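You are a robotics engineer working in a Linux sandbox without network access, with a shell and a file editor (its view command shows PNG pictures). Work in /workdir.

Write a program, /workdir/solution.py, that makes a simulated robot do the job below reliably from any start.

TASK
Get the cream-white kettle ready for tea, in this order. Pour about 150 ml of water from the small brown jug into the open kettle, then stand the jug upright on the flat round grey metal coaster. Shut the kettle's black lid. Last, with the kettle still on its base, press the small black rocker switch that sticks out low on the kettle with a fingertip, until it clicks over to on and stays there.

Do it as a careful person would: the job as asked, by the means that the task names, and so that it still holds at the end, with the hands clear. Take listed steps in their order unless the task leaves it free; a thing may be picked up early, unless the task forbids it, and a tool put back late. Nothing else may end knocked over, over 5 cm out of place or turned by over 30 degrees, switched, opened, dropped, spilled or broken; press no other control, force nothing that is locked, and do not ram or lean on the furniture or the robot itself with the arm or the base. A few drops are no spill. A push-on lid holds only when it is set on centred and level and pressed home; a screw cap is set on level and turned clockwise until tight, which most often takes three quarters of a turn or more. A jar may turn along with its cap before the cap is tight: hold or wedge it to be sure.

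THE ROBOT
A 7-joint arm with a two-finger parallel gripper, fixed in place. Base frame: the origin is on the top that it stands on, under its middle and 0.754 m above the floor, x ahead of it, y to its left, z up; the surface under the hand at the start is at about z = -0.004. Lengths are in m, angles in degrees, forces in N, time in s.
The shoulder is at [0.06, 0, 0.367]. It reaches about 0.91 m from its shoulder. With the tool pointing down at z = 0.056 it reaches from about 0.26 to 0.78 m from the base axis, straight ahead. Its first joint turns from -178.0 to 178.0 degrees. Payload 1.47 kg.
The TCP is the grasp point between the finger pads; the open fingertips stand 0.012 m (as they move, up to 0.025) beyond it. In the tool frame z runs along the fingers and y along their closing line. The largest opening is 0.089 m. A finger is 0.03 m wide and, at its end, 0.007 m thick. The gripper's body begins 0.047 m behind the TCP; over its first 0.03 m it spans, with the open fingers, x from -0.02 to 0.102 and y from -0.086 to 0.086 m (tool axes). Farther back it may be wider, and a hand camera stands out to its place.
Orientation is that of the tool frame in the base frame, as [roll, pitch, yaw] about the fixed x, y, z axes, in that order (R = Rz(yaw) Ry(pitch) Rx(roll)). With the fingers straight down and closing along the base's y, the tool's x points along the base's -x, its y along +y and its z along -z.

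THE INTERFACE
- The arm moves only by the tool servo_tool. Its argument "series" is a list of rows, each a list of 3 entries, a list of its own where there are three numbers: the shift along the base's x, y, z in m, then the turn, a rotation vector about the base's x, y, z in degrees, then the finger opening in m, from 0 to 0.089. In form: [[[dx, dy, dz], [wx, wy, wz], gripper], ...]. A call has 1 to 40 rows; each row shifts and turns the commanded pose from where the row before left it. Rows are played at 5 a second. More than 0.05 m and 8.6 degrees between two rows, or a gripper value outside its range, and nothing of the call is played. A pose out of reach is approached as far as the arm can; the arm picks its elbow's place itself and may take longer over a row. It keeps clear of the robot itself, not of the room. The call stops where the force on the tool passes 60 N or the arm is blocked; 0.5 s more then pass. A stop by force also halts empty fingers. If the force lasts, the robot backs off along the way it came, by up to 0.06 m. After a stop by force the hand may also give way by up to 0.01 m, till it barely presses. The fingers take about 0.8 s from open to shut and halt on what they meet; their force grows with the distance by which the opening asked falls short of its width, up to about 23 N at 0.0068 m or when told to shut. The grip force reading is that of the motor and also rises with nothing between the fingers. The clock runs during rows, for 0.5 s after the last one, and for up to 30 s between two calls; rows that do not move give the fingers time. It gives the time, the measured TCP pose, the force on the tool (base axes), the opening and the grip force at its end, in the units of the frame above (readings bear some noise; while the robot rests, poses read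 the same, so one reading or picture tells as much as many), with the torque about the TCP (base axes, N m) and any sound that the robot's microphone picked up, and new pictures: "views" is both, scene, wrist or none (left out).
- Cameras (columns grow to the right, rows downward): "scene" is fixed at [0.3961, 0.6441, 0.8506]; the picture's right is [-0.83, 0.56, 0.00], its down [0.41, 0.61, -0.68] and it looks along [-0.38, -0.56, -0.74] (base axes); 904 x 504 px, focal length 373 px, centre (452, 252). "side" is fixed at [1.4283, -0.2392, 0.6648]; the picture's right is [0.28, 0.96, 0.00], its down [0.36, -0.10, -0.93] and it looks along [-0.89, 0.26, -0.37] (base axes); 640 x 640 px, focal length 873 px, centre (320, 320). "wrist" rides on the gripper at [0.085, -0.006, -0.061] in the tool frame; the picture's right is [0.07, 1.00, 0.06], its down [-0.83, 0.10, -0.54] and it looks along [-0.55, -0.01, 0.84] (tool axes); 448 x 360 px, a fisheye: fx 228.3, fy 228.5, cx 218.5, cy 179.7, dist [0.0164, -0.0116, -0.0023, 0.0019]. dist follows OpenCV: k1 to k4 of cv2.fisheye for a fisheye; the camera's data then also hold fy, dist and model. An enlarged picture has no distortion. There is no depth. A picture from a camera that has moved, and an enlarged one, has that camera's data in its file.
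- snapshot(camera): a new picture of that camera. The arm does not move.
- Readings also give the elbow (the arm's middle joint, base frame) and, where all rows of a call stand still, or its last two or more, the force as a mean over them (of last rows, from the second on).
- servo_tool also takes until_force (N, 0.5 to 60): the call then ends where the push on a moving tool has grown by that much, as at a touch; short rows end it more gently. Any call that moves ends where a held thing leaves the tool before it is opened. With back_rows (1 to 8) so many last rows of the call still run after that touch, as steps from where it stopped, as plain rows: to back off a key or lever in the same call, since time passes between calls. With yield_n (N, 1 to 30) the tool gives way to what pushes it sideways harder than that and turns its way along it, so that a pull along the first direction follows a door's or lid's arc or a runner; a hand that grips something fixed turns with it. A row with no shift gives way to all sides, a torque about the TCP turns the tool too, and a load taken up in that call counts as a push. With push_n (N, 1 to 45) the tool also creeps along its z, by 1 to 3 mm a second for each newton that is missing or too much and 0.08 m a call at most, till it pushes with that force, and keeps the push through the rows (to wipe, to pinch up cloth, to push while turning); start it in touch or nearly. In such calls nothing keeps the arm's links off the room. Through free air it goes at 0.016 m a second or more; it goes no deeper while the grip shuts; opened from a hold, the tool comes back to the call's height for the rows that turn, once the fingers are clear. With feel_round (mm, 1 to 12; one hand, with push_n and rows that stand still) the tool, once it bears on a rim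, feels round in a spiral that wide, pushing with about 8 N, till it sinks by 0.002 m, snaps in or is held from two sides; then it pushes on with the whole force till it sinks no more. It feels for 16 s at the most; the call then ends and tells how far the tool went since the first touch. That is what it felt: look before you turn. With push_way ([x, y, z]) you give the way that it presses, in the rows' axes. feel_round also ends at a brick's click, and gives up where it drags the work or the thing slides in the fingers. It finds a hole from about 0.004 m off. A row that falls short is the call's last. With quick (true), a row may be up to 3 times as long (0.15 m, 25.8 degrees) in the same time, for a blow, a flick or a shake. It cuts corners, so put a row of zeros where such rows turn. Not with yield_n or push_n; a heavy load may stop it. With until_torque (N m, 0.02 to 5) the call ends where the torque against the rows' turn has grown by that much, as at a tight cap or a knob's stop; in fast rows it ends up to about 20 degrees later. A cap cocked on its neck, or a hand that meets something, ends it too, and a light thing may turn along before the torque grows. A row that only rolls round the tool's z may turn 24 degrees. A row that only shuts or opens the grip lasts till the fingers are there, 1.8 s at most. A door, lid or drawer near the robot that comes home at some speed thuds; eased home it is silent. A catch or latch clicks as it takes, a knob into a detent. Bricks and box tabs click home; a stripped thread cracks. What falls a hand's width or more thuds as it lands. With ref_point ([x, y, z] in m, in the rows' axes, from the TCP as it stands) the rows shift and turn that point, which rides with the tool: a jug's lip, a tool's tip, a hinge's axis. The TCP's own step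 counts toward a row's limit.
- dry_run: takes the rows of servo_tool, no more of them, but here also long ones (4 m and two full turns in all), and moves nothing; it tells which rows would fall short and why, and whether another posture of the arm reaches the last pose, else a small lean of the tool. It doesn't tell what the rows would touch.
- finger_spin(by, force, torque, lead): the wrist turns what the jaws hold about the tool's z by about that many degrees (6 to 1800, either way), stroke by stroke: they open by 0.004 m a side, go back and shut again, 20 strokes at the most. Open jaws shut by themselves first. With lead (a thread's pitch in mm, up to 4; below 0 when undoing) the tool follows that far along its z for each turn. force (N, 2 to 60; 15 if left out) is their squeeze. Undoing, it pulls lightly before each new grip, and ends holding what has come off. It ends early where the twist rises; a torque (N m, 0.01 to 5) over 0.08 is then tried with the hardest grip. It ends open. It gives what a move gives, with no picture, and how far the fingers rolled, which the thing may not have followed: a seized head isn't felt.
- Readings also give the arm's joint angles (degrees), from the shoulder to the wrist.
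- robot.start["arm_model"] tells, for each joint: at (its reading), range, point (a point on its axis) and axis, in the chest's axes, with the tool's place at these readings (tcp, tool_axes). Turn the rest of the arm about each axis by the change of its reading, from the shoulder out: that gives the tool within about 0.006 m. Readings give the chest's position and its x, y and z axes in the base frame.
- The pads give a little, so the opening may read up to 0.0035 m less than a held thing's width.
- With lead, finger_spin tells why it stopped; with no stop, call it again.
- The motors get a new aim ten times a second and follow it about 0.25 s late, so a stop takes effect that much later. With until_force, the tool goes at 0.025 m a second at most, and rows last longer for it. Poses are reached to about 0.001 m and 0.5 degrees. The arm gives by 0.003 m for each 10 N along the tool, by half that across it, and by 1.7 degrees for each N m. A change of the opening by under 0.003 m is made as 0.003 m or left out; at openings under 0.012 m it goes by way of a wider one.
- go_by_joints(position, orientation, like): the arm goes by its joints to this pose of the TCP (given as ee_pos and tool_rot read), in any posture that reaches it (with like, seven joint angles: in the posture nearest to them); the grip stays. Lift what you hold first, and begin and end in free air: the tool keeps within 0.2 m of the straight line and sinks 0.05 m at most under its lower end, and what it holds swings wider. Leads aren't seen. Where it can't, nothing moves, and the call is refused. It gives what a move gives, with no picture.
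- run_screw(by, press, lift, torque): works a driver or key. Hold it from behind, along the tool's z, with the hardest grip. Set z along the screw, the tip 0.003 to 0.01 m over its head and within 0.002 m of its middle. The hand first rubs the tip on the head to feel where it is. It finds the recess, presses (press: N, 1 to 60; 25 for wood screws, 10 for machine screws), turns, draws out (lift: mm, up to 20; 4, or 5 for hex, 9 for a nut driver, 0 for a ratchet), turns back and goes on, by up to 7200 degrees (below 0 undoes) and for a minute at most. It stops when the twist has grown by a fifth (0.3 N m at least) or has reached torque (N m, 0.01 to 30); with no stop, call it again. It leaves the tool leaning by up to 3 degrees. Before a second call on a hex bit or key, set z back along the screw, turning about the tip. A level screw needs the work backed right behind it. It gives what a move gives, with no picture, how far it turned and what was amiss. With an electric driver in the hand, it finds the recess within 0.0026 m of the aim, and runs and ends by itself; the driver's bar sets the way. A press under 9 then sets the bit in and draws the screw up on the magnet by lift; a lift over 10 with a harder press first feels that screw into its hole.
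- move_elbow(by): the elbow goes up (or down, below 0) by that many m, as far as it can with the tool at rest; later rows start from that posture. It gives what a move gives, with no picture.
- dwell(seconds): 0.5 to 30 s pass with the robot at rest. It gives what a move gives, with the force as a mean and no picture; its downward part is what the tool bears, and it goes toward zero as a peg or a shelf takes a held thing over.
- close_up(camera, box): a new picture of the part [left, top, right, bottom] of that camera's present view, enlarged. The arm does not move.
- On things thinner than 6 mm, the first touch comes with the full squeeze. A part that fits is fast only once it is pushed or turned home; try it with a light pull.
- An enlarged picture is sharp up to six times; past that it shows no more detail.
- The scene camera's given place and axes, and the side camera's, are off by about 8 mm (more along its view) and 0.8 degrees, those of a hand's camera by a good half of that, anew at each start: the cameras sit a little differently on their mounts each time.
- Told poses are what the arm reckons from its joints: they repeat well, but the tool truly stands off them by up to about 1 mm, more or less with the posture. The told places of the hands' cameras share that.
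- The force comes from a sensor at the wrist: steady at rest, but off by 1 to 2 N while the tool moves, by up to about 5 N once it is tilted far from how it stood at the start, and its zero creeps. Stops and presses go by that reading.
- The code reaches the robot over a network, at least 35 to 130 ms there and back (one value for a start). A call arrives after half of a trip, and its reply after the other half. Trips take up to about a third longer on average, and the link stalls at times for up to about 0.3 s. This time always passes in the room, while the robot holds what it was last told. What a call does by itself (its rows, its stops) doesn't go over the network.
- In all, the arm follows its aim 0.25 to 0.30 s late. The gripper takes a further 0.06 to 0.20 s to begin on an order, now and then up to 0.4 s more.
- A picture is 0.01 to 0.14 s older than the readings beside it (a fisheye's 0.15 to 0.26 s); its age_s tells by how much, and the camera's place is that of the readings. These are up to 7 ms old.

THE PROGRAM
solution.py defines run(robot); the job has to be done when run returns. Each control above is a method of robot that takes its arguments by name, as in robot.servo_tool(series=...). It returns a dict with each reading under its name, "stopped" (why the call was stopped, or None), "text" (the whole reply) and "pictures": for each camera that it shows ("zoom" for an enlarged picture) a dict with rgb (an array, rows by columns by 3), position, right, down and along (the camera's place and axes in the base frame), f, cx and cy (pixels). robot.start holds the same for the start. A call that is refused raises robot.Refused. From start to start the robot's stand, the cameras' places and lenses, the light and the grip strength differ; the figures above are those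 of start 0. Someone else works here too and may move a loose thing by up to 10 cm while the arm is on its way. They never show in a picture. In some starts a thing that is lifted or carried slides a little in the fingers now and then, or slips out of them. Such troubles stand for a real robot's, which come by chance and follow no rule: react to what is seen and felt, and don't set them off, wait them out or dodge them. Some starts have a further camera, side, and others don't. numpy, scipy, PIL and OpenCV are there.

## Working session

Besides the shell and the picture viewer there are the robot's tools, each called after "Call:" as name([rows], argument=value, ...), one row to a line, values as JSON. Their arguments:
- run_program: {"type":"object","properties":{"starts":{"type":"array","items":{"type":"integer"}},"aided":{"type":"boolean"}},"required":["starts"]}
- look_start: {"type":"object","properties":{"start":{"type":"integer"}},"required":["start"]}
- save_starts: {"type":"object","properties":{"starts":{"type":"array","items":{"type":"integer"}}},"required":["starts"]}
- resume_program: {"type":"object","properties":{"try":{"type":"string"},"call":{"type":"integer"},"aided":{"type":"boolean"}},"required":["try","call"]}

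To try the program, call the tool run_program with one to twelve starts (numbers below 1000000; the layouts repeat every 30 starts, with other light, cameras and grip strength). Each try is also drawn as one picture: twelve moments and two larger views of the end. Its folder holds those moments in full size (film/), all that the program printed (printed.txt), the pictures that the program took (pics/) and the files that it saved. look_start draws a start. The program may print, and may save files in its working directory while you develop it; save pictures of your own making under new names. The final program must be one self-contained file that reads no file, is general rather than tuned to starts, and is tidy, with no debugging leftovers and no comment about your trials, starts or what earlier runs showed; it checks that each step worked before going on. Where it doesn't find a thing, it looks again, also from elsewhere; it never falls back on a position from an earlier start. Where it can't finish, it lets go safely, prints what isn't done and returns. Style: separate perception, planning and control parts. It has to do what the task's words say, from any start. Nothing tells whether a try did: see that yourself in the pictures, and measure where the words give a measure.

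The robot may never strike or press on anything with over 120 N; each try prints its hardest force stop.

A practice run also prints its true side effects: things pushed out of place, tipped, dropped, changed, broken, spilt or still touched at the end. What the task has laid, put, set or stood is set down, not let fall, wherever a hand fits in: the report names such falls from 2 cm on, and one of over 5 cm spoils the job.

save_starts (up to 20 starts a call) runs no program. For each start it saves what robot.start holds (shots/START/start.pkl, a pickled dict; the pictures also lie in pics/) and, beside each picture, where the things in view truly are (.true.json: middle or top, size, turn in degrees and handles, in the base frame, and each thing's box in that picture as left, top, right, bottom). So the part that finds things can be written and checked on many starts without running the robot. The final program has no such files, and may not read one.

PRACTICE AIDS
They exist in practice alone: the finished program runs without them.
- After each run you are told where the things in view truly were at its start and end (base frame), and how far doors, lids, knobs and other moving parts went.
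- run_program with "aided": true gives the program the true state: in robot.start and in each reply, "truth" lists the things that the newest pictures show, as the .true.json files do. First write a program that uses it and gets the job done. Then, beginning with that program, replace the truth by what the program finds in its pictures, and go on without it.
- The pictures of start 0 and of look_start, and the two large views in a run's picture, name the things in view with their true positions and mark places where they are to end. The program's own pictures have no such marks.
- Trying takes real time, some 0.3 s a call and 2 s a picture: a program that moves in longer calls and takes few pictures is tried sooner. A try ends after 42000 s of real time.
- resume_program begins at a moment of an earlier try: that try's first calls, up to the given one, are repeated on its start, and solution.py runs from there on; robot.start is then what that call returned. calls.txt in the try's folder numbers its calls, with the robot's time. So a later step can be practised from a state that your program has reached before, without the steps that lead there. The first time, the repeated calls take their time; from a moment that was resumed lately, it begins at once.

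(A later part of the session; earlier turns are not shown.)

View /workdir/dev/v.png

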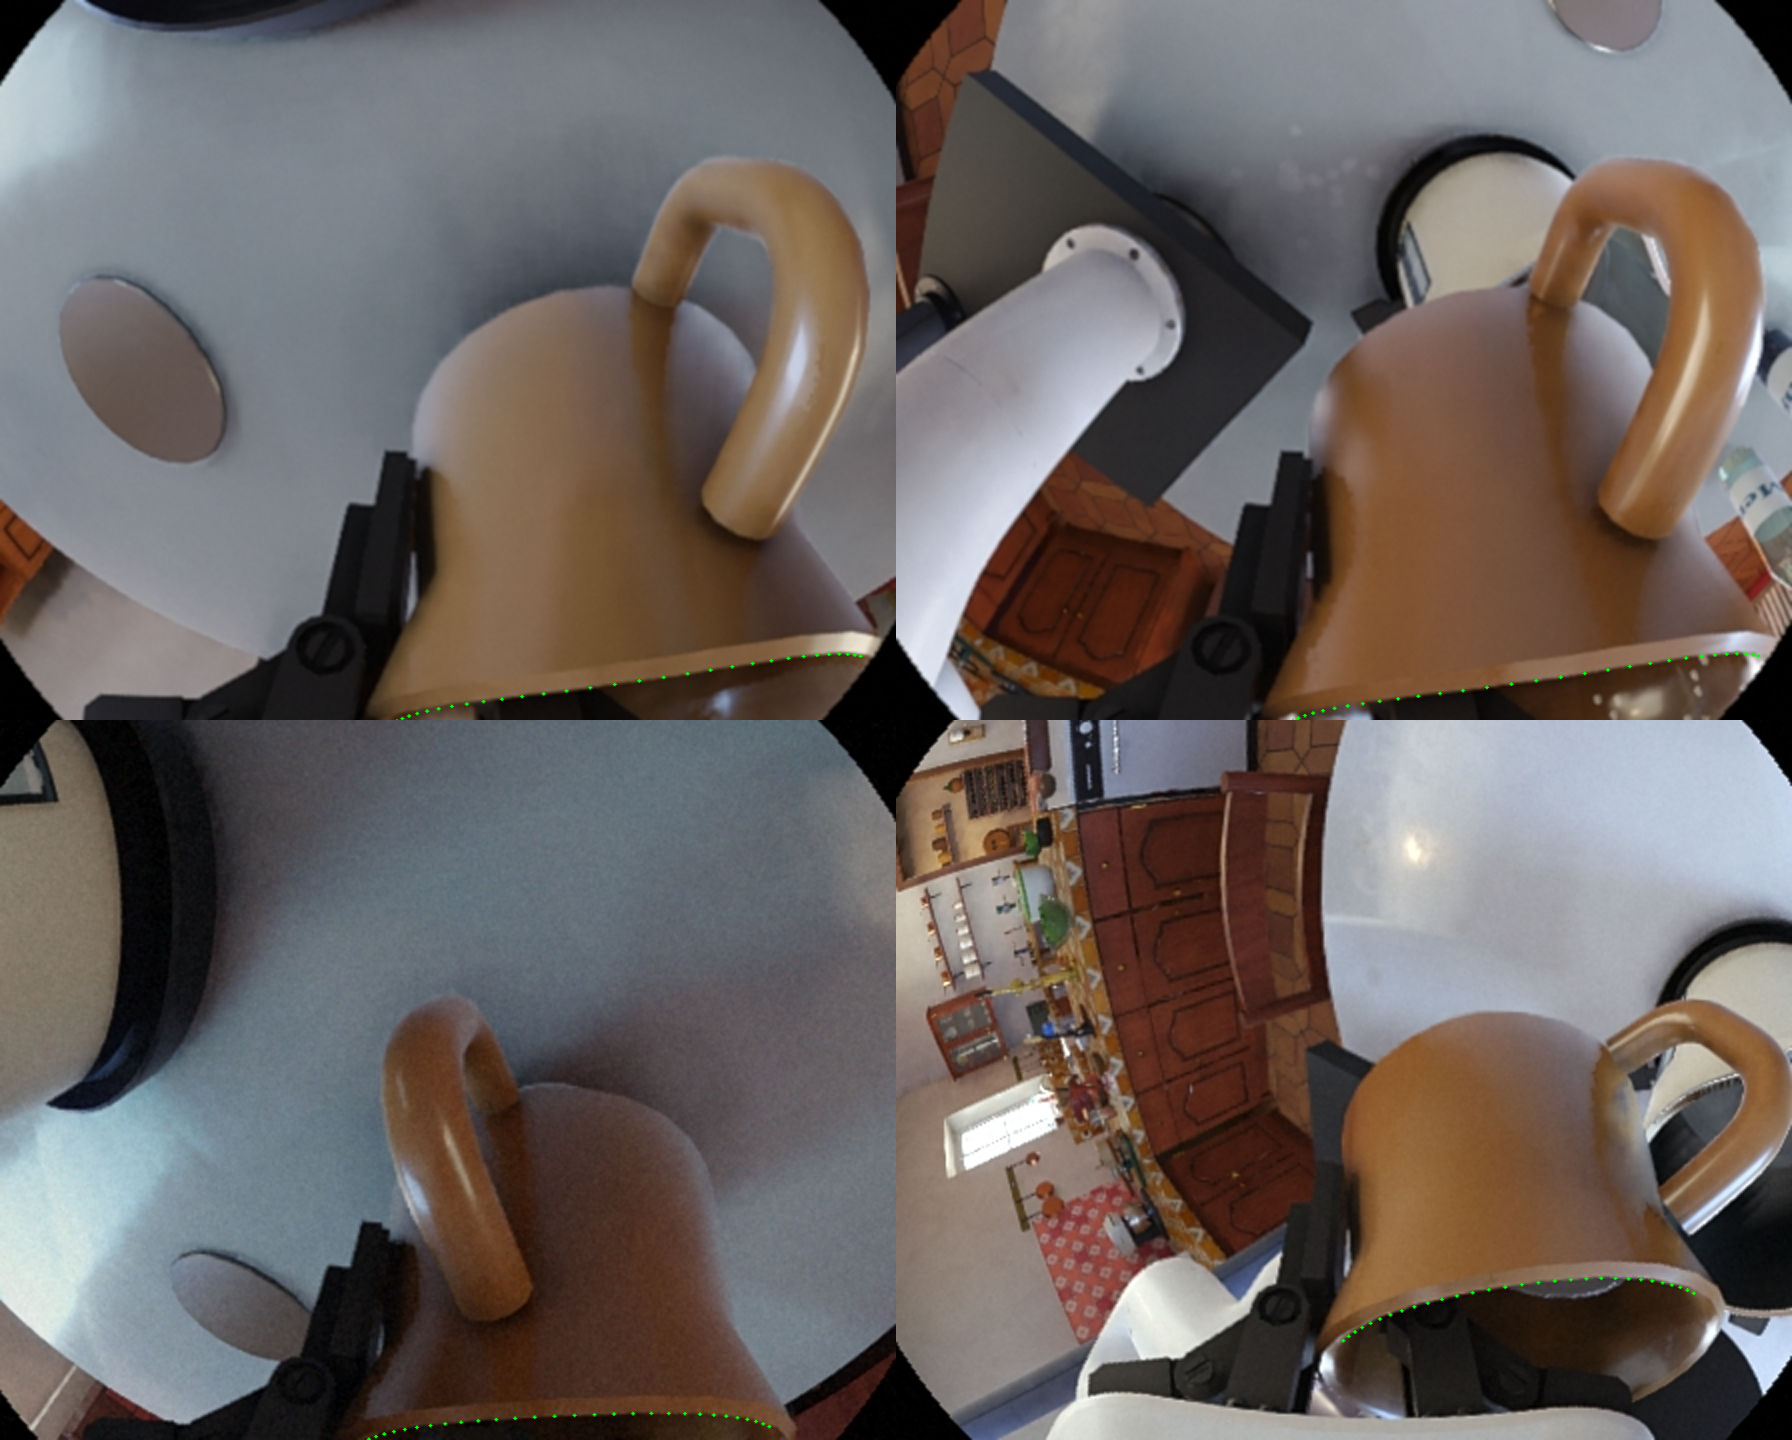

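```bash
cd /workdir; cat build.sh; wc src/*.py; cat src/a_head.py src/b_perc.py | head -c 29000
```

```text
#!/bin/bash
cd /workdir
if [ "$1" = dev ]; then cat src/[a-e]_*.py dev/z_log.py > solution.py; else cat src/[a-e]_*.py | grep -v 'DBG\[' > solution.py; fi
python3 -c "import ast;ast.parse(open('solution.py').read())"; wc -l solution.py
  169   785  6332 src/a_head.py
  485  2779 23217 src/b_perc.py
  304  1689 14146 src/c_plan.py
  457  2090 20774 src/d_ctrl.py
 1415  7343 64469 total
"""Get the kettle ready for tea: pour from the jug, stand the jug on its coaster,
shut the kettle's lid and press its switch.

Lengths are in m, angles in degrees, forces in N and volumes in ml.
"""
from dataclasses import dataclass, field, replace
from itertools import product

import cv2
import numpy as np
from scipy.interpolate import PchipInterpolator
from scipy.ndimage import gaussian_filter1d, map_coordinates, maximum_filter
from scipy.optimize import brentq, least_squares
from scipy.spatial.distance import cdist
from scipy.spatial.transform import Rotation

# ======================================================================================
# Geometry, and the shapes of the things
# ======================================================================================

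UP = np.array([0.0, 0.0, 1.0])
SHOULDER = np.array([0.06, 0.0, 0.367])

# The hand, in the tool's frame. FINGERTIP is a corner of the end of the shut fingers.
HAND_CAMERA = np.array([0.088, 0.0, -0.062])
FINGERTIP = np.array([0.015, 0.007, 0.025])
WIDE_OPEN = 0.089

# The jug, from the middle of its foot, x toward its handle. Profiles are (radius, height).
JUG_HEIGHT, JUG_RIM, JUG_WALL, JUG_FLOOR = 0.111, 0.045, 0.0033, 0.005
JUG_PROFILE = np.array([(0.035, 0.0), (0.0435, 0.017), (0.048, 0.038), (0.044, 0.062),
                        (0.0395, 0.088), (JUG_RIM, JUG_HEIGHT)])
JUG_HANDLE = np.array([(0.046, 0.0925), (0.066, 0.091), (0.075, 0.086), (0.0795, 0.077),
                       (0.079, 0.052), (0.074, 0.043), (0.066, 0.039), (0.054, 0.037)])
JUG_NECK_CURVE = 0.11

# The kettle, from the table under its axis, x toward its spout.
KETTLE_HEIGHT, KETTLE_RIM = 0.211, 0.061
KETTLE_FOOT, KETTLE_FOOT_HEIGHT = 0.077, 0.030
BASE_RADIUS, BASE_HEIGHT = 0.089, 0.024
SPOUT_REACH = 0.078
KETTLE_HANDLE = np.array([(-0.066, 0.195), (-0.105, 0.193), (-0.121, 0.175),
                          (-0.121, 0.085), (-0.108, 0.066), (-0.078, 0.063)])
KETTLE_HANDLE_TUBE = 0.011
HINGE = np.array([-0.0615, 0.0, 0.215])
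LID_RADIUS, LID_OPEN = 0.060, 82.0
KNOB_ALONG, KNOB_HEIGHT, KNOB_RADIUS = 0.074, 0.031, 0.011
SWITCH_BEARING = 120.0
SWITCH_PIVOT = (0.072, 0.039)
SWITCH_STEM = ((0.004, 0.027), (-0.005, 0.005), (-0.003, 0.003))
SWITCH_PADDLE = ((0.027, 0.054), (-0.013, 0.013), (-0.0035, 0.0035))

COASTER_RADIUS, COASTER_HEIGHT = 0.05, 0.004


def unit(v):
    return v / np.linalg.norm(v, axis=-1, keepdims=True)


def heading(angle):
    """The level unit vector(s) at these angles from the x axis."""
    a = np.radians(angle)
    return np.stack([np.cos(a), np.sin(a), np.zeros_like(a)], axis=-1)


def bearing(v):
    return float(np.degrees(np.arctan2(v[1], v[0])))


def turn(axis, angle):
    return Rotation.from_rotvec(np.asarray(axis) * angle, degrees=True).as_matrix()


def ring(radius, height, count=24):
    return radius * heading(np.arange(count) * 360.0 / count) + height * UP


def upright_curve(pairs, count):
    """Evenly spaced points on a line of (x, z) pairs."""
    run = np.r_[0, np.cumsum(np.linalg.norm(np.diff(pairs, axis=0), axis=1))]
    at = np.linspace(0, run[-1], count)
    return np.c_[np.interp(at, run, pairs[:, 0]), np.zeros(count), np.interp(at, run, pairs[:, 1])]


jug_radius = PchipInterpolator(JUG_PROFILE[:, 1], JUG_PROFILE[:, 0])


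def jug_content(level, tilt=0.0):
    """The water in a jug that leans so far, where it stands so high up the lower wall."""
    heights, step = np.linspace(JUG_FLOOR, JUG_HEIGHT, 1000, retstep=True)
    radii = jug_radius(heights) - JUG_WALL
    shore = jug_radius(level) - JUG_WALL - (level - heights) / np.tan(np.radians(tilt + 1e-6))
    cut = np.clip(shore / radii, -1, 1)
    return float(1e6 * step * np.sum(radii ** 2 * (np.arccos(cut) - cut * np.sqrt(1 - cut ** 2))))


@dataclass
class Pose:
    p: np.ndarray
    R: np.ndarray

    def apply(self, points):
        return self.p + np.asarray(points) @ self.R.T

    def __matmul__(self, other):
        return Pose(self.apply(other.p), self.R @ other.R)

    def inverse(self):
        return Pose(-self.p @ self.R, self.R.T)

    def shifted(self, by):
        return Pose(self.p + by, self.R)

    def raised_to(self, z):
        return self.shifted(UP * max(0.0, z - self.p[2]))

    def change_to(self, other):
        """The shift and the rotation vector, in base axes, that lead to the other pose."""
        return other.p - self.p, Rotation.from_matrix(other.R @ self.R.T).as_rotvec(degrees=True)

    def steps_to(self, other, step, swing):
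        """Poses on the straight way to the other pose, at most so far apart."""
        shift, twist = self.change_to(other)
        count = int(np.ceil(max(1, np.linalg.norm(shift) / step, np.linalg.norm(twist) / swing)))
        return [Pose(self.p + shift * t, turn(twist, t) @ self.R)
                for t in np.arange(1, count + 1) / count]


@dataclass(eq=False)
class Thing:
    """Something that stands upright."""
    foot: np.ndarray
    yaw: float = 0.0
    size: float = 1.0

    @property
    def pose(self):
        return Pose(self.foot, turn(UP, self.yaw))

    def at(self, points):
        return self.pose.apply(self.size * np.asarray(points))


def poses_along(start, poses, step, swing):
    """Close-set poses on the straight ways from the start through the given poses."""
    return [pose for a, b in zip([start, *poses], poses) for pose in a.steps_to(b, step, swing)]


def lid_pose(angle):
    """The lid in the kettle's frame: x from the hinge across it, z out of its top."""
    return Pose(HINGE, turn([0, -1, 0], angle))


def switch_pose():
    """The switch, while off, in the kettle's frame: x from its pivot along the paddle."""
    return Pose(heading(SWITCH_BEARING) * SWITCH_PIVOT[0] + UP * SWITCH_PIVOT[1],
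                turn(UP, SWITCH_BEARING))


def hand_balls(opening):
    """The hand and wrist as balls (x, y, z, radius) in the tool's frame, the fingers first."""
    half = opening / 2
    pairs = [(0, 0.003 + half, 0.008, 0.016), (0, 0.013 + half, -0.025, 0.018),
             (0, 0.047 + 0.43 * half, -0.054, 0.02), (-0.005, 0.02, -0.11, 0.042)]
    return np.array([(x, side * y, z, r) for x, y, z, r in pairs for side in (-1, 1)]
                    + [(0.092, 0, -0.075, 0.03), (0.055, 0, -0.11, 0.03), (0, 0, -0.16, 0.047),
                       (0, 0, -0.2, 0.047), (0, 0, -0.247, 0.05)])


# ======================================================================================
# Perception
# ======================================================================================

class View:
    """A picture, its colours taken relative to the table's, and its camera.

    Its shade is 1 where it is black, -1 where it is light, and 0 where that tells nothing.
    A hand camera's view also has the tool's axes and the mount correction: a shift and a
    turn in those axes, one array that all such views share.
    """

    def __init__(self, picture, tool_axes=np.eye(3), mount=np.zeros(6), white=None):
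        self.picture, self.tool_axes, self.mount = picture, tool_axes, mount
        self.told = Pose(np.array(picture["position"], float),
                         np.column_stack([picture[k] for k in ("right", "down", "along")]))
        rgb = cv2.GaussianBlur(np.asarray(picture["rgb"], np.float32), (0, 0), 0.6)
        self.white = self._table_colour(rgb) if white is None else white
        self.colour = rgb / self.white
        red, blue = self.colour[..., 0], self.colour[..., 2]
        self.light = self.colour.mean(axis=2)
        self.warmth = red - blue
        self.tint = self.warmth / (red + blue + 0.08)
        self.brown = np.clip((self.tint - 0.12) / 0.2, 0, 1)
        self.shade = np.clip((0.525 - self.light) / 0.175, -1, 1) * (1 - self.brown)

    @staticmethod
    def _table_colour(rgb):
        pixels = rgb[::3, ::3].reshape(-1, 3) + 1
        level = pixels.mean(axis=1)
        warm = (pixels[:, 0] - pixels[:, 2]) / level
        bright = level >= 0.5 * np.percentile(level, 80)
        pale = warm <= max(0.2, np.percentile(warm[bright], 30))
        return np.median(pixels[bright & pale], axis=0)

    def camera(self, mount=None):
        mount = self.mount if mount is None else mount
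        shift, twist = mount.reshape(2, 3) @ self.tool_axes.T
        return Pose(self.told.p + shift, turn(twist, 1) @ self.told.R)

    def enlarged(self, picture):
        return View(picture, self.tool_axes, self.mount, self.white)

    def project(self, points):
        """Array coordinates (column, row) of points in the base frame."""
        lens = self.picture
        x, y, z = np.moveaxis(self.camera().inverse().apply(points), -1, 0)
        if lens.get("model") == "fisheye":
            off = np.maximum(np.hypot(x, y), 1e-9)
            angle = np.minimum(np.arctan2(off, z), 1.6)
            gain = angle * np.polyval(np.r_[lens["dist"][::-1], 1], angle ** 2) / off
        else:
            gain = 1 / np.maximum(z, 0.01)
        return np.stack([lens["cx"] + lens["f"] * x * gain,
                         lens["cy"] + lens.get("fy", lens["f"]) * y * gain], axis=-1) - 0.5

    def hull(self, points):
        """The outline round these points, in sixteenths of a pixel."""
        return cv2.convexHull(np.round(self.project(points) * 16).astype(np.int32))

    def box(self, points):
        """The part of the picture that holds these points: left, top, right, bottom."""
        pixels = np.clip(self.project(points), 0, self.light.shape[::-1]).astype(int)
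        return pixels.min(axis=0).tolist() + pixels.max(axis=0).tolist()

    def disregard(self, centre, radius):
        """Take no shade from where a ball stands in the way."""
        spokes = unit(np.array([v for v in product((-1.0, 0.0, 1.0), repeat=3) if any(v)]))
        cv2.fillConvexPoly(self.shade, self.hull(centre + radius * spokes), 0, shift=4)

    def sample(self, layer, points, outside=0.0):
        column, row = np.moveaxis(self.project(points), -1, 0)
        planes = [map_coordinates(plane, [row, column], order=1, cval=outside)
                  for plane in np.moveaxis(np.atleast_3d(layer), -1, 0)]
        return planes[0] if layer.ndim == 2 else np.stack(planes, axis=-1)


def table_grid(middle, reach, step):
    """A level square grid of places, indexed [x, y]."""
    span = np.arange(-round(reach / step), round(reach / step) + 1) * step
    return middle + np.stack(np.broadcast_arrays(span[:, None], span[None], 0.0), axis=-1)


def within_reach(places):
    distance = np.linalg.norm((places - SHOULDER)[..., :2], axis=-1)
    return (distance > 0.14) & (distance < 0.85)


def best_places(score, places, count):
    peaks = np.argwhere(score == maximum_filter(score, 5))
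    peaks = sorted(peaks, key=lambda i: -score[tuple(i)])[:count]
    return [(places[tuple(i)], float(score[tuple(i)])) for i in peaks]


def climb(score, start, steps, rounds):
    """Maximise a score by steps along each coordinate, halving them after every round."""
    best, value = np.array(start, float), score(start)
    for level in range(rounds):
        moves = np.vstack([np.diag(steps), -np.diag(steps)]) / 2 ** level
        for _ in range(12):
            values = [score(best + move) for move in moves]
            if max(values) <= value:
                break
            best, value = best + moves[np.argmax(values)], max(values)
    return best


def strongest_edges(view, layer, points, normals, band, sign=0):
    """For each point, how far along its normal the layer changes most, and how strongly.

    With a sign, only a rise (+1) or a fall (-1) counts; without, the layer has colours.
    """
    offsets = np.linspace(-band, band, 25)
    values = view.sample(layer, points[:, None] + normals[:, None] * offsets[:, None], np.nan)
    slope = gaussian_filter1d(values, 1.2, axis=1, order=1, mode="nearest")
    strength = np.nan_to_num(sign * slope if sign else np.linalg.norm(slope, axis=-1))
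    peak = np.clip(strength.argmax(axis=1), 1, len(offsets) - 2)
    before, top, after = (strength[np.arange(len(points)), peak + k] for k in (-1, 0, 1))
    part = np.clip(0.5 * (after - before) / np.maximum(2 * top - before - after, 1e-9), -1, 1)
    return offsets[peak] + part * (offsets[1] - offsets[0]), top


@dataclass
class Sighting:
    """A level round edge in one view: rays in the camera's frame, and the share found."""
    view: View
    rays: np.ndarray
    share: float
    centre: np.ndarray
    radius: float

    def misses(self, centre, radius, mount=None):
        """By how many pixels each ray misses this level circle."""
        camera = self.view.camera(mount)
        rays = self.rays @ camera.R.T
        reach = (centre[2] - camera.p[2]) / rays[:, 2]
        off = np.linalg.norm(camera.p + rays * reach[:, None] - centre, axis=1) - radius
        return off / reach * self.view.picture["f"]


def trace_circle(view, layer, centre, radius, band, sign=0):
    """Follow a level round edge that lies near the given circle."""
    spokes = ring(1, 0, 72)
    terms = np.c_[spokes[:, :2], np.ones(len(spokes))]
    pixel = np.linalg.norm(view.camera().p - centre) / view.picture["f"]
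    triples = np.array([(np.arange(3) * gap + first) % 72
                        for gap in (10, 16, 24) for first in range(0, 72, 2)])
    for width in (max(band, 4 * pixel), 4 * pixel, 3 * pixel):
        points = centre + radius * spokes
        offset, strength = strongest_edges(view, layer, points, spokes, width, sign)
        clear = strength > max(0.15 * np.percentile(strength, 75), 1e-3)
        guesses = np.linalg.solve(terms[triples], offset[triples][..., None])[..., 0]
        agree = (np.abs(guesses @ terms.T - offset) < max(0.8 * pixel, 0.1 * width)) & clear
        good = agree[agree.sum(axis=1).argmax()]
        change = np.linalg.lstsq(terms * good[:, None], offset * good, rcond=0.05)[0]
        centre, radius = centre + np.r_[change[:2], 0], radius + change[2]
    rays = unit(view.camera().inverse().apply((points + spokes * offset[:, None])[good]))
    return Sighting(view, rays, float(good.mean()), centre, radius)


def jug_evidence(view, places):
    """How much each place looks like a brown jug with no brown around it."""
    sight = unit(places + 0.06 * UP - view.camera().p)
    across = unit(np.cross(sight, [0.01, 0.0, 1.0]))
    halo = np.stack([across, np.cross(sight, across), sight], axis=-2)
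    around = places[..., None, :] + 0.06 * UP + ring(0.088, 0, 14) @ halo
    wall = places[..., None, :] + np.vstack([ring(0.041, 0.105, 12), ring(0.038, 0.085, 6)])
    return (view.sample(view.brown, wall).mean(axis=-1)
            - 2 * view.sample(view.brown, around).mean(axis=-1))


def find_jug(views, middle, reach):
    """Where about the jug stands, or None."""
    places = table_grid(middle, reach, max(0.004, reach / 90))
    score = np.mean([np.maximum(jug_evidence(view, places), 0) for view in views], axis=0)
    place, value = best_places(score * within_reach(places), places, 1)[0]
    return place if value > 0.45 / np.sqrt(len(views)) else None


def sight_jug_rim(view, place):
    rim = trace_circle(view, view.warmth, place + JUG_HEIGHT * UP, JUG_RIM, 0.018, sign=-1)
    return rim if rim.share > 0.4 and abs(rim.radius / JUG_RIM - 1) < 0.16 else None


def find_handle(views, jug):
    """The direction of the jug's handle: where a narrow brown bar stands out from it."""
    yaws = np.arange(0.0, 360.0, 0.5)
    bar = upright_curve(JUG_HANDLE[:5], 12)[2:] * jug.size
    points = jug.foot + heading(yaws)[:, None] * bar[:, :1] + UP * bar[:, 2:]
    side = heading(yaws + 90)[:, None]
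    score = np.zeros(len(yaws))
    for view in views:
        on = np.mean([view.sample(view.warmth, points + side * d)
                      for d in (-0.004, 0, 0.004)], axis=0)
        beside = np.max([view.sample(view.warmth, points + side * d)
                         for d in (-0.011, 0.011)], axis=0)
        score += (on - beside).mean(axis=1)
    return float(yaws[gaussian_filter1d(score, 2, mode="wrap").argmax()])


def water_level(view, jug):
    """How high the water stands in the jug, or None: it shows grey against the far wall."""
    rim = trace_circle(view, view.warmth, jug.at(JUG_HEIGHT * UP), JUG_RIM * jug.size, 0.006, -1)
    foot = np.r_[rim.centre[:2], jug.foot[2]]
    spokes = heading(bearing(foot - view.camera().p) + np.linspace(-60, 60, 41))

    def shore(level):
        return foot + jug.size * (spokes * (jug_radius(level) - JUG_WALL) + UP * level)

    def contrast(level):
        return np.median(view.sample(view.tint, shore(level) + 0.0012 * spokes)
                         - view.sample(view.tint, shore(level) - 0.0012 * spokes))

    def miss(level):
        return abs(np.median(strongest_edges(view, view.tint, shore(level), spokes, 0.004, 1)[0]))

    rough = max(np.arange(JUG_FLOOR, 0.08, 0.001), key=contrast)
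    DBG[:] = [rough, contrast(rough), max(contrast(l) for l in np.arange(.005, .08, .001) if abs(l - rough) > .008)]
    if contrast(rough) < 0.1:
        return None
    return float(min(rough + np.linspace(-0.006, 0.006, 49), key=miss))


def trace_held_jug(view, tool, held, size):
    """Follow the held jug by the near edge of its mouth, which is dark whatever lies behind.

    Between the pads it can sink and lean. Returns its pose in the tool's frame, and the share
    of that edge that was found.
    """
    eye = (tool @ held).inverse().apply(view.camera().p)
    spokes = heading(bearing(eye) + np.linspace(-50, 50, 60))
    edge = (spokes * (JUG_RIM - JUG_WALL) + JUG_HEIGHT * UP) * size
    for band in (0.008, 0.006, 0.004, 0.003, 0.003):
        points = (tool @ held).apply(edge)
        inward = unit(np.cross(np.gradient(points, axis=0), points - view.camera().p))
        offset, strength = strongest_edges(view, np.log(view.light + 0.1), points, inward, band, -1)
        normals = inward @ tool.R
        terms = np.c_[normals[:, 2], np.cross(held.apply(edge), normals)[:, 0] / 0.03]
        clear = np.clip(strength / (abs(np.median(strength)) + 1e-6), 0, 1)
        change = np.zeros(2)
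        for scale in band * np.geomspace(1, 0.1, 8):
            weighted = terms.T * clear / (1 + ((offset - terms @ change) / scale) ** 2)
            change = np.linalg.solve(weighted @ terms + 0.1 * np.eye(2), weighted @ offset)
        slip = Rotation.from_rotvec([change[1] / 0.03, 0, 0]).as_matrix()
        held = Pose(change[0] * UP, slip) @ held
    found = (np.abs(offset - terms @ change) < 0.0008) & (strength > 0.04)
    DBG[:] = DBG + [found.mean(), np.median(strength)]
    return held, found.mean()


def fit_held_jug(view, tool, held, size):
    """The jug's pose in the tool's frame, or None. It may have slid along its curved neck."""
    for slide in np.arange(0, 0.04, 0.008):
        sag = turn([np.sign(held.p[1]), 0, 0], np.degrees(slide / JUG_NECK_CURVE))
        pose, share = trace_held_jug(view, tool, Pose(slide * UP, sag) @ held, size)
        if share > 0.6:
            return pose
    return None


def find_coaster(views, middle, reach, others):
    """Where about a round edge of the coaster's size lies on the table, or None."""
    step = 0.0025
    places = table_grid(middle, reach + COASTER_RADIUS, step)
    spot = table_grid(np.zeros(3), COASTER_RADIUS + 0.01, step)
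    spot = spot[..., 0] + 1j * spot[..., 1]
    band = np.exp(-0.5 * ((np.abs(spot) - COASTER_RADIUS) / 0.002) ** 2)
    pattern = band * np.exp(2j * np.angle(spot)) / band.sum()
    disc = (np.abs(spot) < COASTER_RADIUS + 0.01).astype(float)
    score = np.zeros(places.shape[:2])
    for view in views:
        top = places + COASTER_HEIGHT * UP
        plan = cv2.GaussianBlur(view.sample(view.colour, top), (0, 0), 1.0)
        slope = np.gradient(plan, axis=0) + 1j * np.gradient(plan, axis=1)
        grain = (slope ** 2).sum(axis=2) / ((np.abs(slope) ** 2).sum(axis=2) + 0.012 ** 2)
        roundness = (cv2.filter2D(grain.real, -1, pattern.real)
                     + cv2.filter2D(grain.imag, -1, pattern.imag))
        foreign = (view.sample(view.tint, top) > 0.35) | (plan.mean(axis=2) < 0.15)
        score += np.maximum(roundness - 2 * cv2.filter2D(1.0 * foreign, -1, disc / disc.sum()), 0)
    for other in others:
        score[np.linalg.norm((places - other.foot)[..., :2], axis=-1) < 0.06] = 0
    place, value = best_places(score * within_reach(places) / len(views), places, 1)[0]
    return place if value > 0.45 / np.sqrt(len(views)) else None


def sight_coaster(view, place):
    edge = trace_circle(view, view.colour, place + COASTER_HEIGHT * UP, COASTER_RADIUS, 0.01)
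    return edge if edge.share > 0.55 and abs(edge.radius / COASTER_RADIUS - 1) < 0.12 else None


def coaster_shows(view, coaster):
    """Whether the near part of the coaster's edge, all that a jug leaves of it, is in place."""
    spokes = heading(bearing(view.camera().p - coaster.foot) + np.linspace(-55, 55, 30))
    edge = coaster.foot + COASTER_HEIGHT * UP + spokes * COASTER_RADIUS * coaster.size
    offset, strength = strongest_edges(view, view.colour, edge, spokes, 0.01)
    DBG[:] = [np.mean((np.abs(offset) < 0.005) & (strength > 0.015)), np.median(offset), np.median(strength)]
    return np.mean((np.abs(offset) < 0.005) & (strength > 0.015)) > 0.6


def lid_outline(angle):
    disc = [LID_RADIUS, 0, 0] + np.vstack([ring(LID_RADIUS, -0.003), ring(LID_RADIUS, 0.004)])
    return lid_pose(angle).apply(disc)


def base_outline():
    return np.vstack([ring(BASE_RADIUS, 0), ring(BASE_RADIUS, BASE_HEIGHT)])


def switch_outline(part):
    return switch_pose().apply(list(product(*part)))


def kettle_parts(eye, lid):
    """The kettle as convex parts (points, shade), the farthest from the eye first."""
    bar = upright_curve(KETTLE_HANDLE, 8)
    girth = KETTLE_HANDLE_TUBE * np.vstack([np.eye(3), -np.eye(3)])
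    fittings = [np.vstack([a + girth, b + girth]) for a, b in zip(bar, bar[1:])]
    fittings.append(switch_outline(SWITCH_PADDLE))
    facing = [unit(part.mean(axis=0)[:2]) @ eye[:2] > 0.03 for part in fittings]
    mouth = np.vstack([ring(KETTLE_RIM - 0.004, KETTLE_HEIGHT),
                       [SPOUT_REACH - 0.008, 0, KETTLE_HEIGHT]])
    body = np.vstack([ring(KETTLE_FOOT, KETTLE_FOOT_HEIGHT), ring(KETTLE_RIM, KETTLE_HEIGHT)])
    return ([(base_outline(), 1.0)]
            + [(part, 1.0) for part, near in zip(fittings, facing) if not near]
            + [(body, -0.5)]
            + [(part, 1.0) for part, near in zip(fittings, facing) if near]
            + [(mouth, 0.7), (lid_outline(lid), 1.0)])


def outline_match(view, thing, parts):
    """How well the drawn parts agree with the picture's shade, and how well they could."""
    drawing = np.full(view.shade.shape, 100, np.uint8)
    hulls = [view.hull(thing.at(points)) for points, _ in parts]
    for hull, (_, shade) in zip(hulls, parts):
        cv2.fillConvexPoly(drawing, hull, int(100 + 100 * shade), cv2.LINE_AA, 4)
    corners = np.maximum(np.vstack(hulls)[:, 0] // 16, 0)
    (left, top), (right, bottom) = corners.min(axis=0), corners.max(axis=0) + 2
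    agreement = (drawing[top:bottom, left:right] / 100 - 1) * view.shade[top:bottom, left:right]
    return np.array([agreement.sum(), np.abs(agreement).sum() + 1])


def kettle_match(views, kettle, lid):
    """The areas, in square metres, over which the views do and could agree with the kettle."""
    total = np.zeros(2)
    for view in views:
        eye = kettle.pose.inverse().apply(view.camera().p)
        pixel = np.linalg.norm(eye - 0.2 * UP) / view.picture["f"]
        total += outline_match(view, kettle, kettle_parts(eye, lid)) * pixel ** 2
    return total / len(views)


def kettle_likeness(view, kettle, lid):
    """From -1 to 1, how much the view looks as if the kettle stood there."""
    return np.divide(*kettle_match([view], kettle, lid))


def fit_kettle(views, kettle, lid, rounds=4):
    """Shift the kettle, and turn it about its dark parts, till its drawing fits the views best."""
    pivot = 0.6 * HINGE[0]
    drawn = [kettle_parts(kettle.pose.inverse().apply(view.camera().p), lid) for view in views]

    def moved(by):
        yaw = kettle.yaw + by[2]
        return Thing(kettle.at([by[0] + pivot, by[1], 0]) - pivot * heading(yaw), yaw)

    def match(by):
        return sum(outline_match(view, moved(by), parts)[0] for view, parts in zip(views, drawn))

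    return moved(climb(match, np.zeros(3), [0.006, 0.006, 5.0], rounds))


def fit_switch(view, kettle):
    """Move the kettle by the little that brings its base and switch to where a close view has them."""
    body = np.vstack([ring(KETTLE_FOOT, KETTLE_FOOT_HEIGHT), ring(KETTLE_FOOT - 0.004, 0.08)])
    parts = [(base_outline(), 1.0), (body, 0.0),
             (switch_outline(SWITCH_STEM), 1.0), (switch_outline(SWITCH_PADDLE), 1.0)]
    spread = np.array([0.003, 0.003, 3.0])

    def moved(by):
        return Thing(kettle.at([by[0], by[1], 0]), kettle.yaw + by[2])

    def match(by):
        return outline_match(view, moved(by), parts)[0] - 10 * np.sum((by / spread) ** 2)

    return moved(climb(match, np.zeros(3), spread, 3))


def base_shows(view, kettle):
    """Whether the near part of the kettle's base is in place, dark between table and kettle."""
    spokes = heading(bearing(view.camera().p - kettle.foot) + np.linspace(-55, 55, 30))

    def light(radius, height):
        return view.sample(view.light, kettle.foot + radius * spokes + height * UP)

    base = np.min([light(BASE_RADIUS + off, BASE_HEIGHT) for off in np.linspace(-0.012, 0.008, 11)], 0)
    around = np.minimum(light(BASE_RADIUS + 0.018, 0), light(KETTLE_FOOT - 0.012, 0.065))
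    DBG[:] = [np.mean(base < 0.6 * around)]
    return np.mean(base < 0.6 * around) > 0.58


def kettle_evidence(view, places):
    """How much each place looks like a light body with a dark mouth on a dark base."""
    toward = unit((view.camera().p - places) * [1, 1, 0] + 1e-9)
    axes = np.stack([toward, np.cross(UP, toward), np.broadcast_to(UP, toward.shape)], axis=-2)
    front = heading(np.linspace(-50, 50, 6))

    def shade(points, outside):
        return view.sample(view.shade, places[..., None, :] + points @ axes, outside).mean(axis=-1)

    return (shade(ring(0.045, KETTLE_HEIGHT, 8), -1) + shade(front * 0.085 + 0.018 * UP, -1)
            - shade(np.vstack([front * 0.074 + 0.06 * UP, front * 0.063 + 0.18 * UP]), 1)
            - shade(front * 0.115, 1)) / 4


def find_kettles(views, middle, reach, lid):
    """Where and how the kettle may stand, the likeliest first."""
    places = table_grid(middle, reach, 0.008)
    score = np.mean([kettle_evidence(view, places) for view in views], axis=0)
    found = []
    for place, evidence in best_places(np.where(within_reach(places), score, -1), places, 4):
        turned = max((Thing(place, yaw) for yaw in range(0, 360, 20)),
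                     key=lambda kettle: kettle_match(views, kettle, lid)[0])
        kettle = fit_kettle(views, turned, lid, rounds=2)
        found.append((evidence + np.divide(*kettle_match(views, kettle, lid)), kettle))
    DBG[:] = sorted([round(float(v), 2) for v, _ in found])
    return [kettle for value, kettle in sorted(found, key=lambda entry: -entry[0]) if value > 1.15]


@dataclass(eq=False)
class RoundThing(Thing):
    """A thing with a level round edge (radius, height), lifted so far off the table."""
    edge: tuple = (JUG_RIM, JUG_HEIGHT)
    lift: float = 0.0
    sightings: list = field(default_factory=list)


class Scene:
    """What is known of the things, the table's height and the hand camera's mount.

    lid_angles lists how the kettle's lid may stand.
    """

    def __init__(self):
        self.mount, self.table = np.zeros(6), 0.0
        self.jug = self.coaster = self.kettle = None
        self.lid_angles = (LID_OPEN,)
        self._landmarks = []

    def jug_to_coaster(self):
        return np.linalg.norm((self.jug.foot - self.coaster.foot)[:2])

    def confirm(self, thing, sighting):
        """Take a sighting in, unless there is none or it doesn't go with the earlier ones."""
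        if sighting is None:
            return False
        thing.sightings.append(sighting)
        things = [other for other in self._landmarks
                  if other is not thing and len(other.sightings) > 1] + [thing]
        fit = self._adjust(things)
        if np.sqrt(np.mean(fit.fun[-len(sighting.rays):] ** 2)) > 2.0:
            thing.sightings.pop()
            return False
        self._landmarks, self.mount[:], self.table = things, fit.x[:6], fit.x[6]
        for other, (x, y, size) in zip(things, fit.x[7:].reshape(-1, 3)):
            other.foot, other.size = np.array([x, y, self.table + other.lift]), size
        if self.kettle:
            self.kettle.foot[2] = self.table
        return True

    def _adjust(self, things):
        """Fit the mount, the table's height and the things' places and sizes to all sightings."""
        def misfit(guess):
            mount, table = guess[:6], guess[6]
            parts = [mount[:3] / 0.004, mount[3:] / 0.4, [table / 0.015]]
            for thing, 
```

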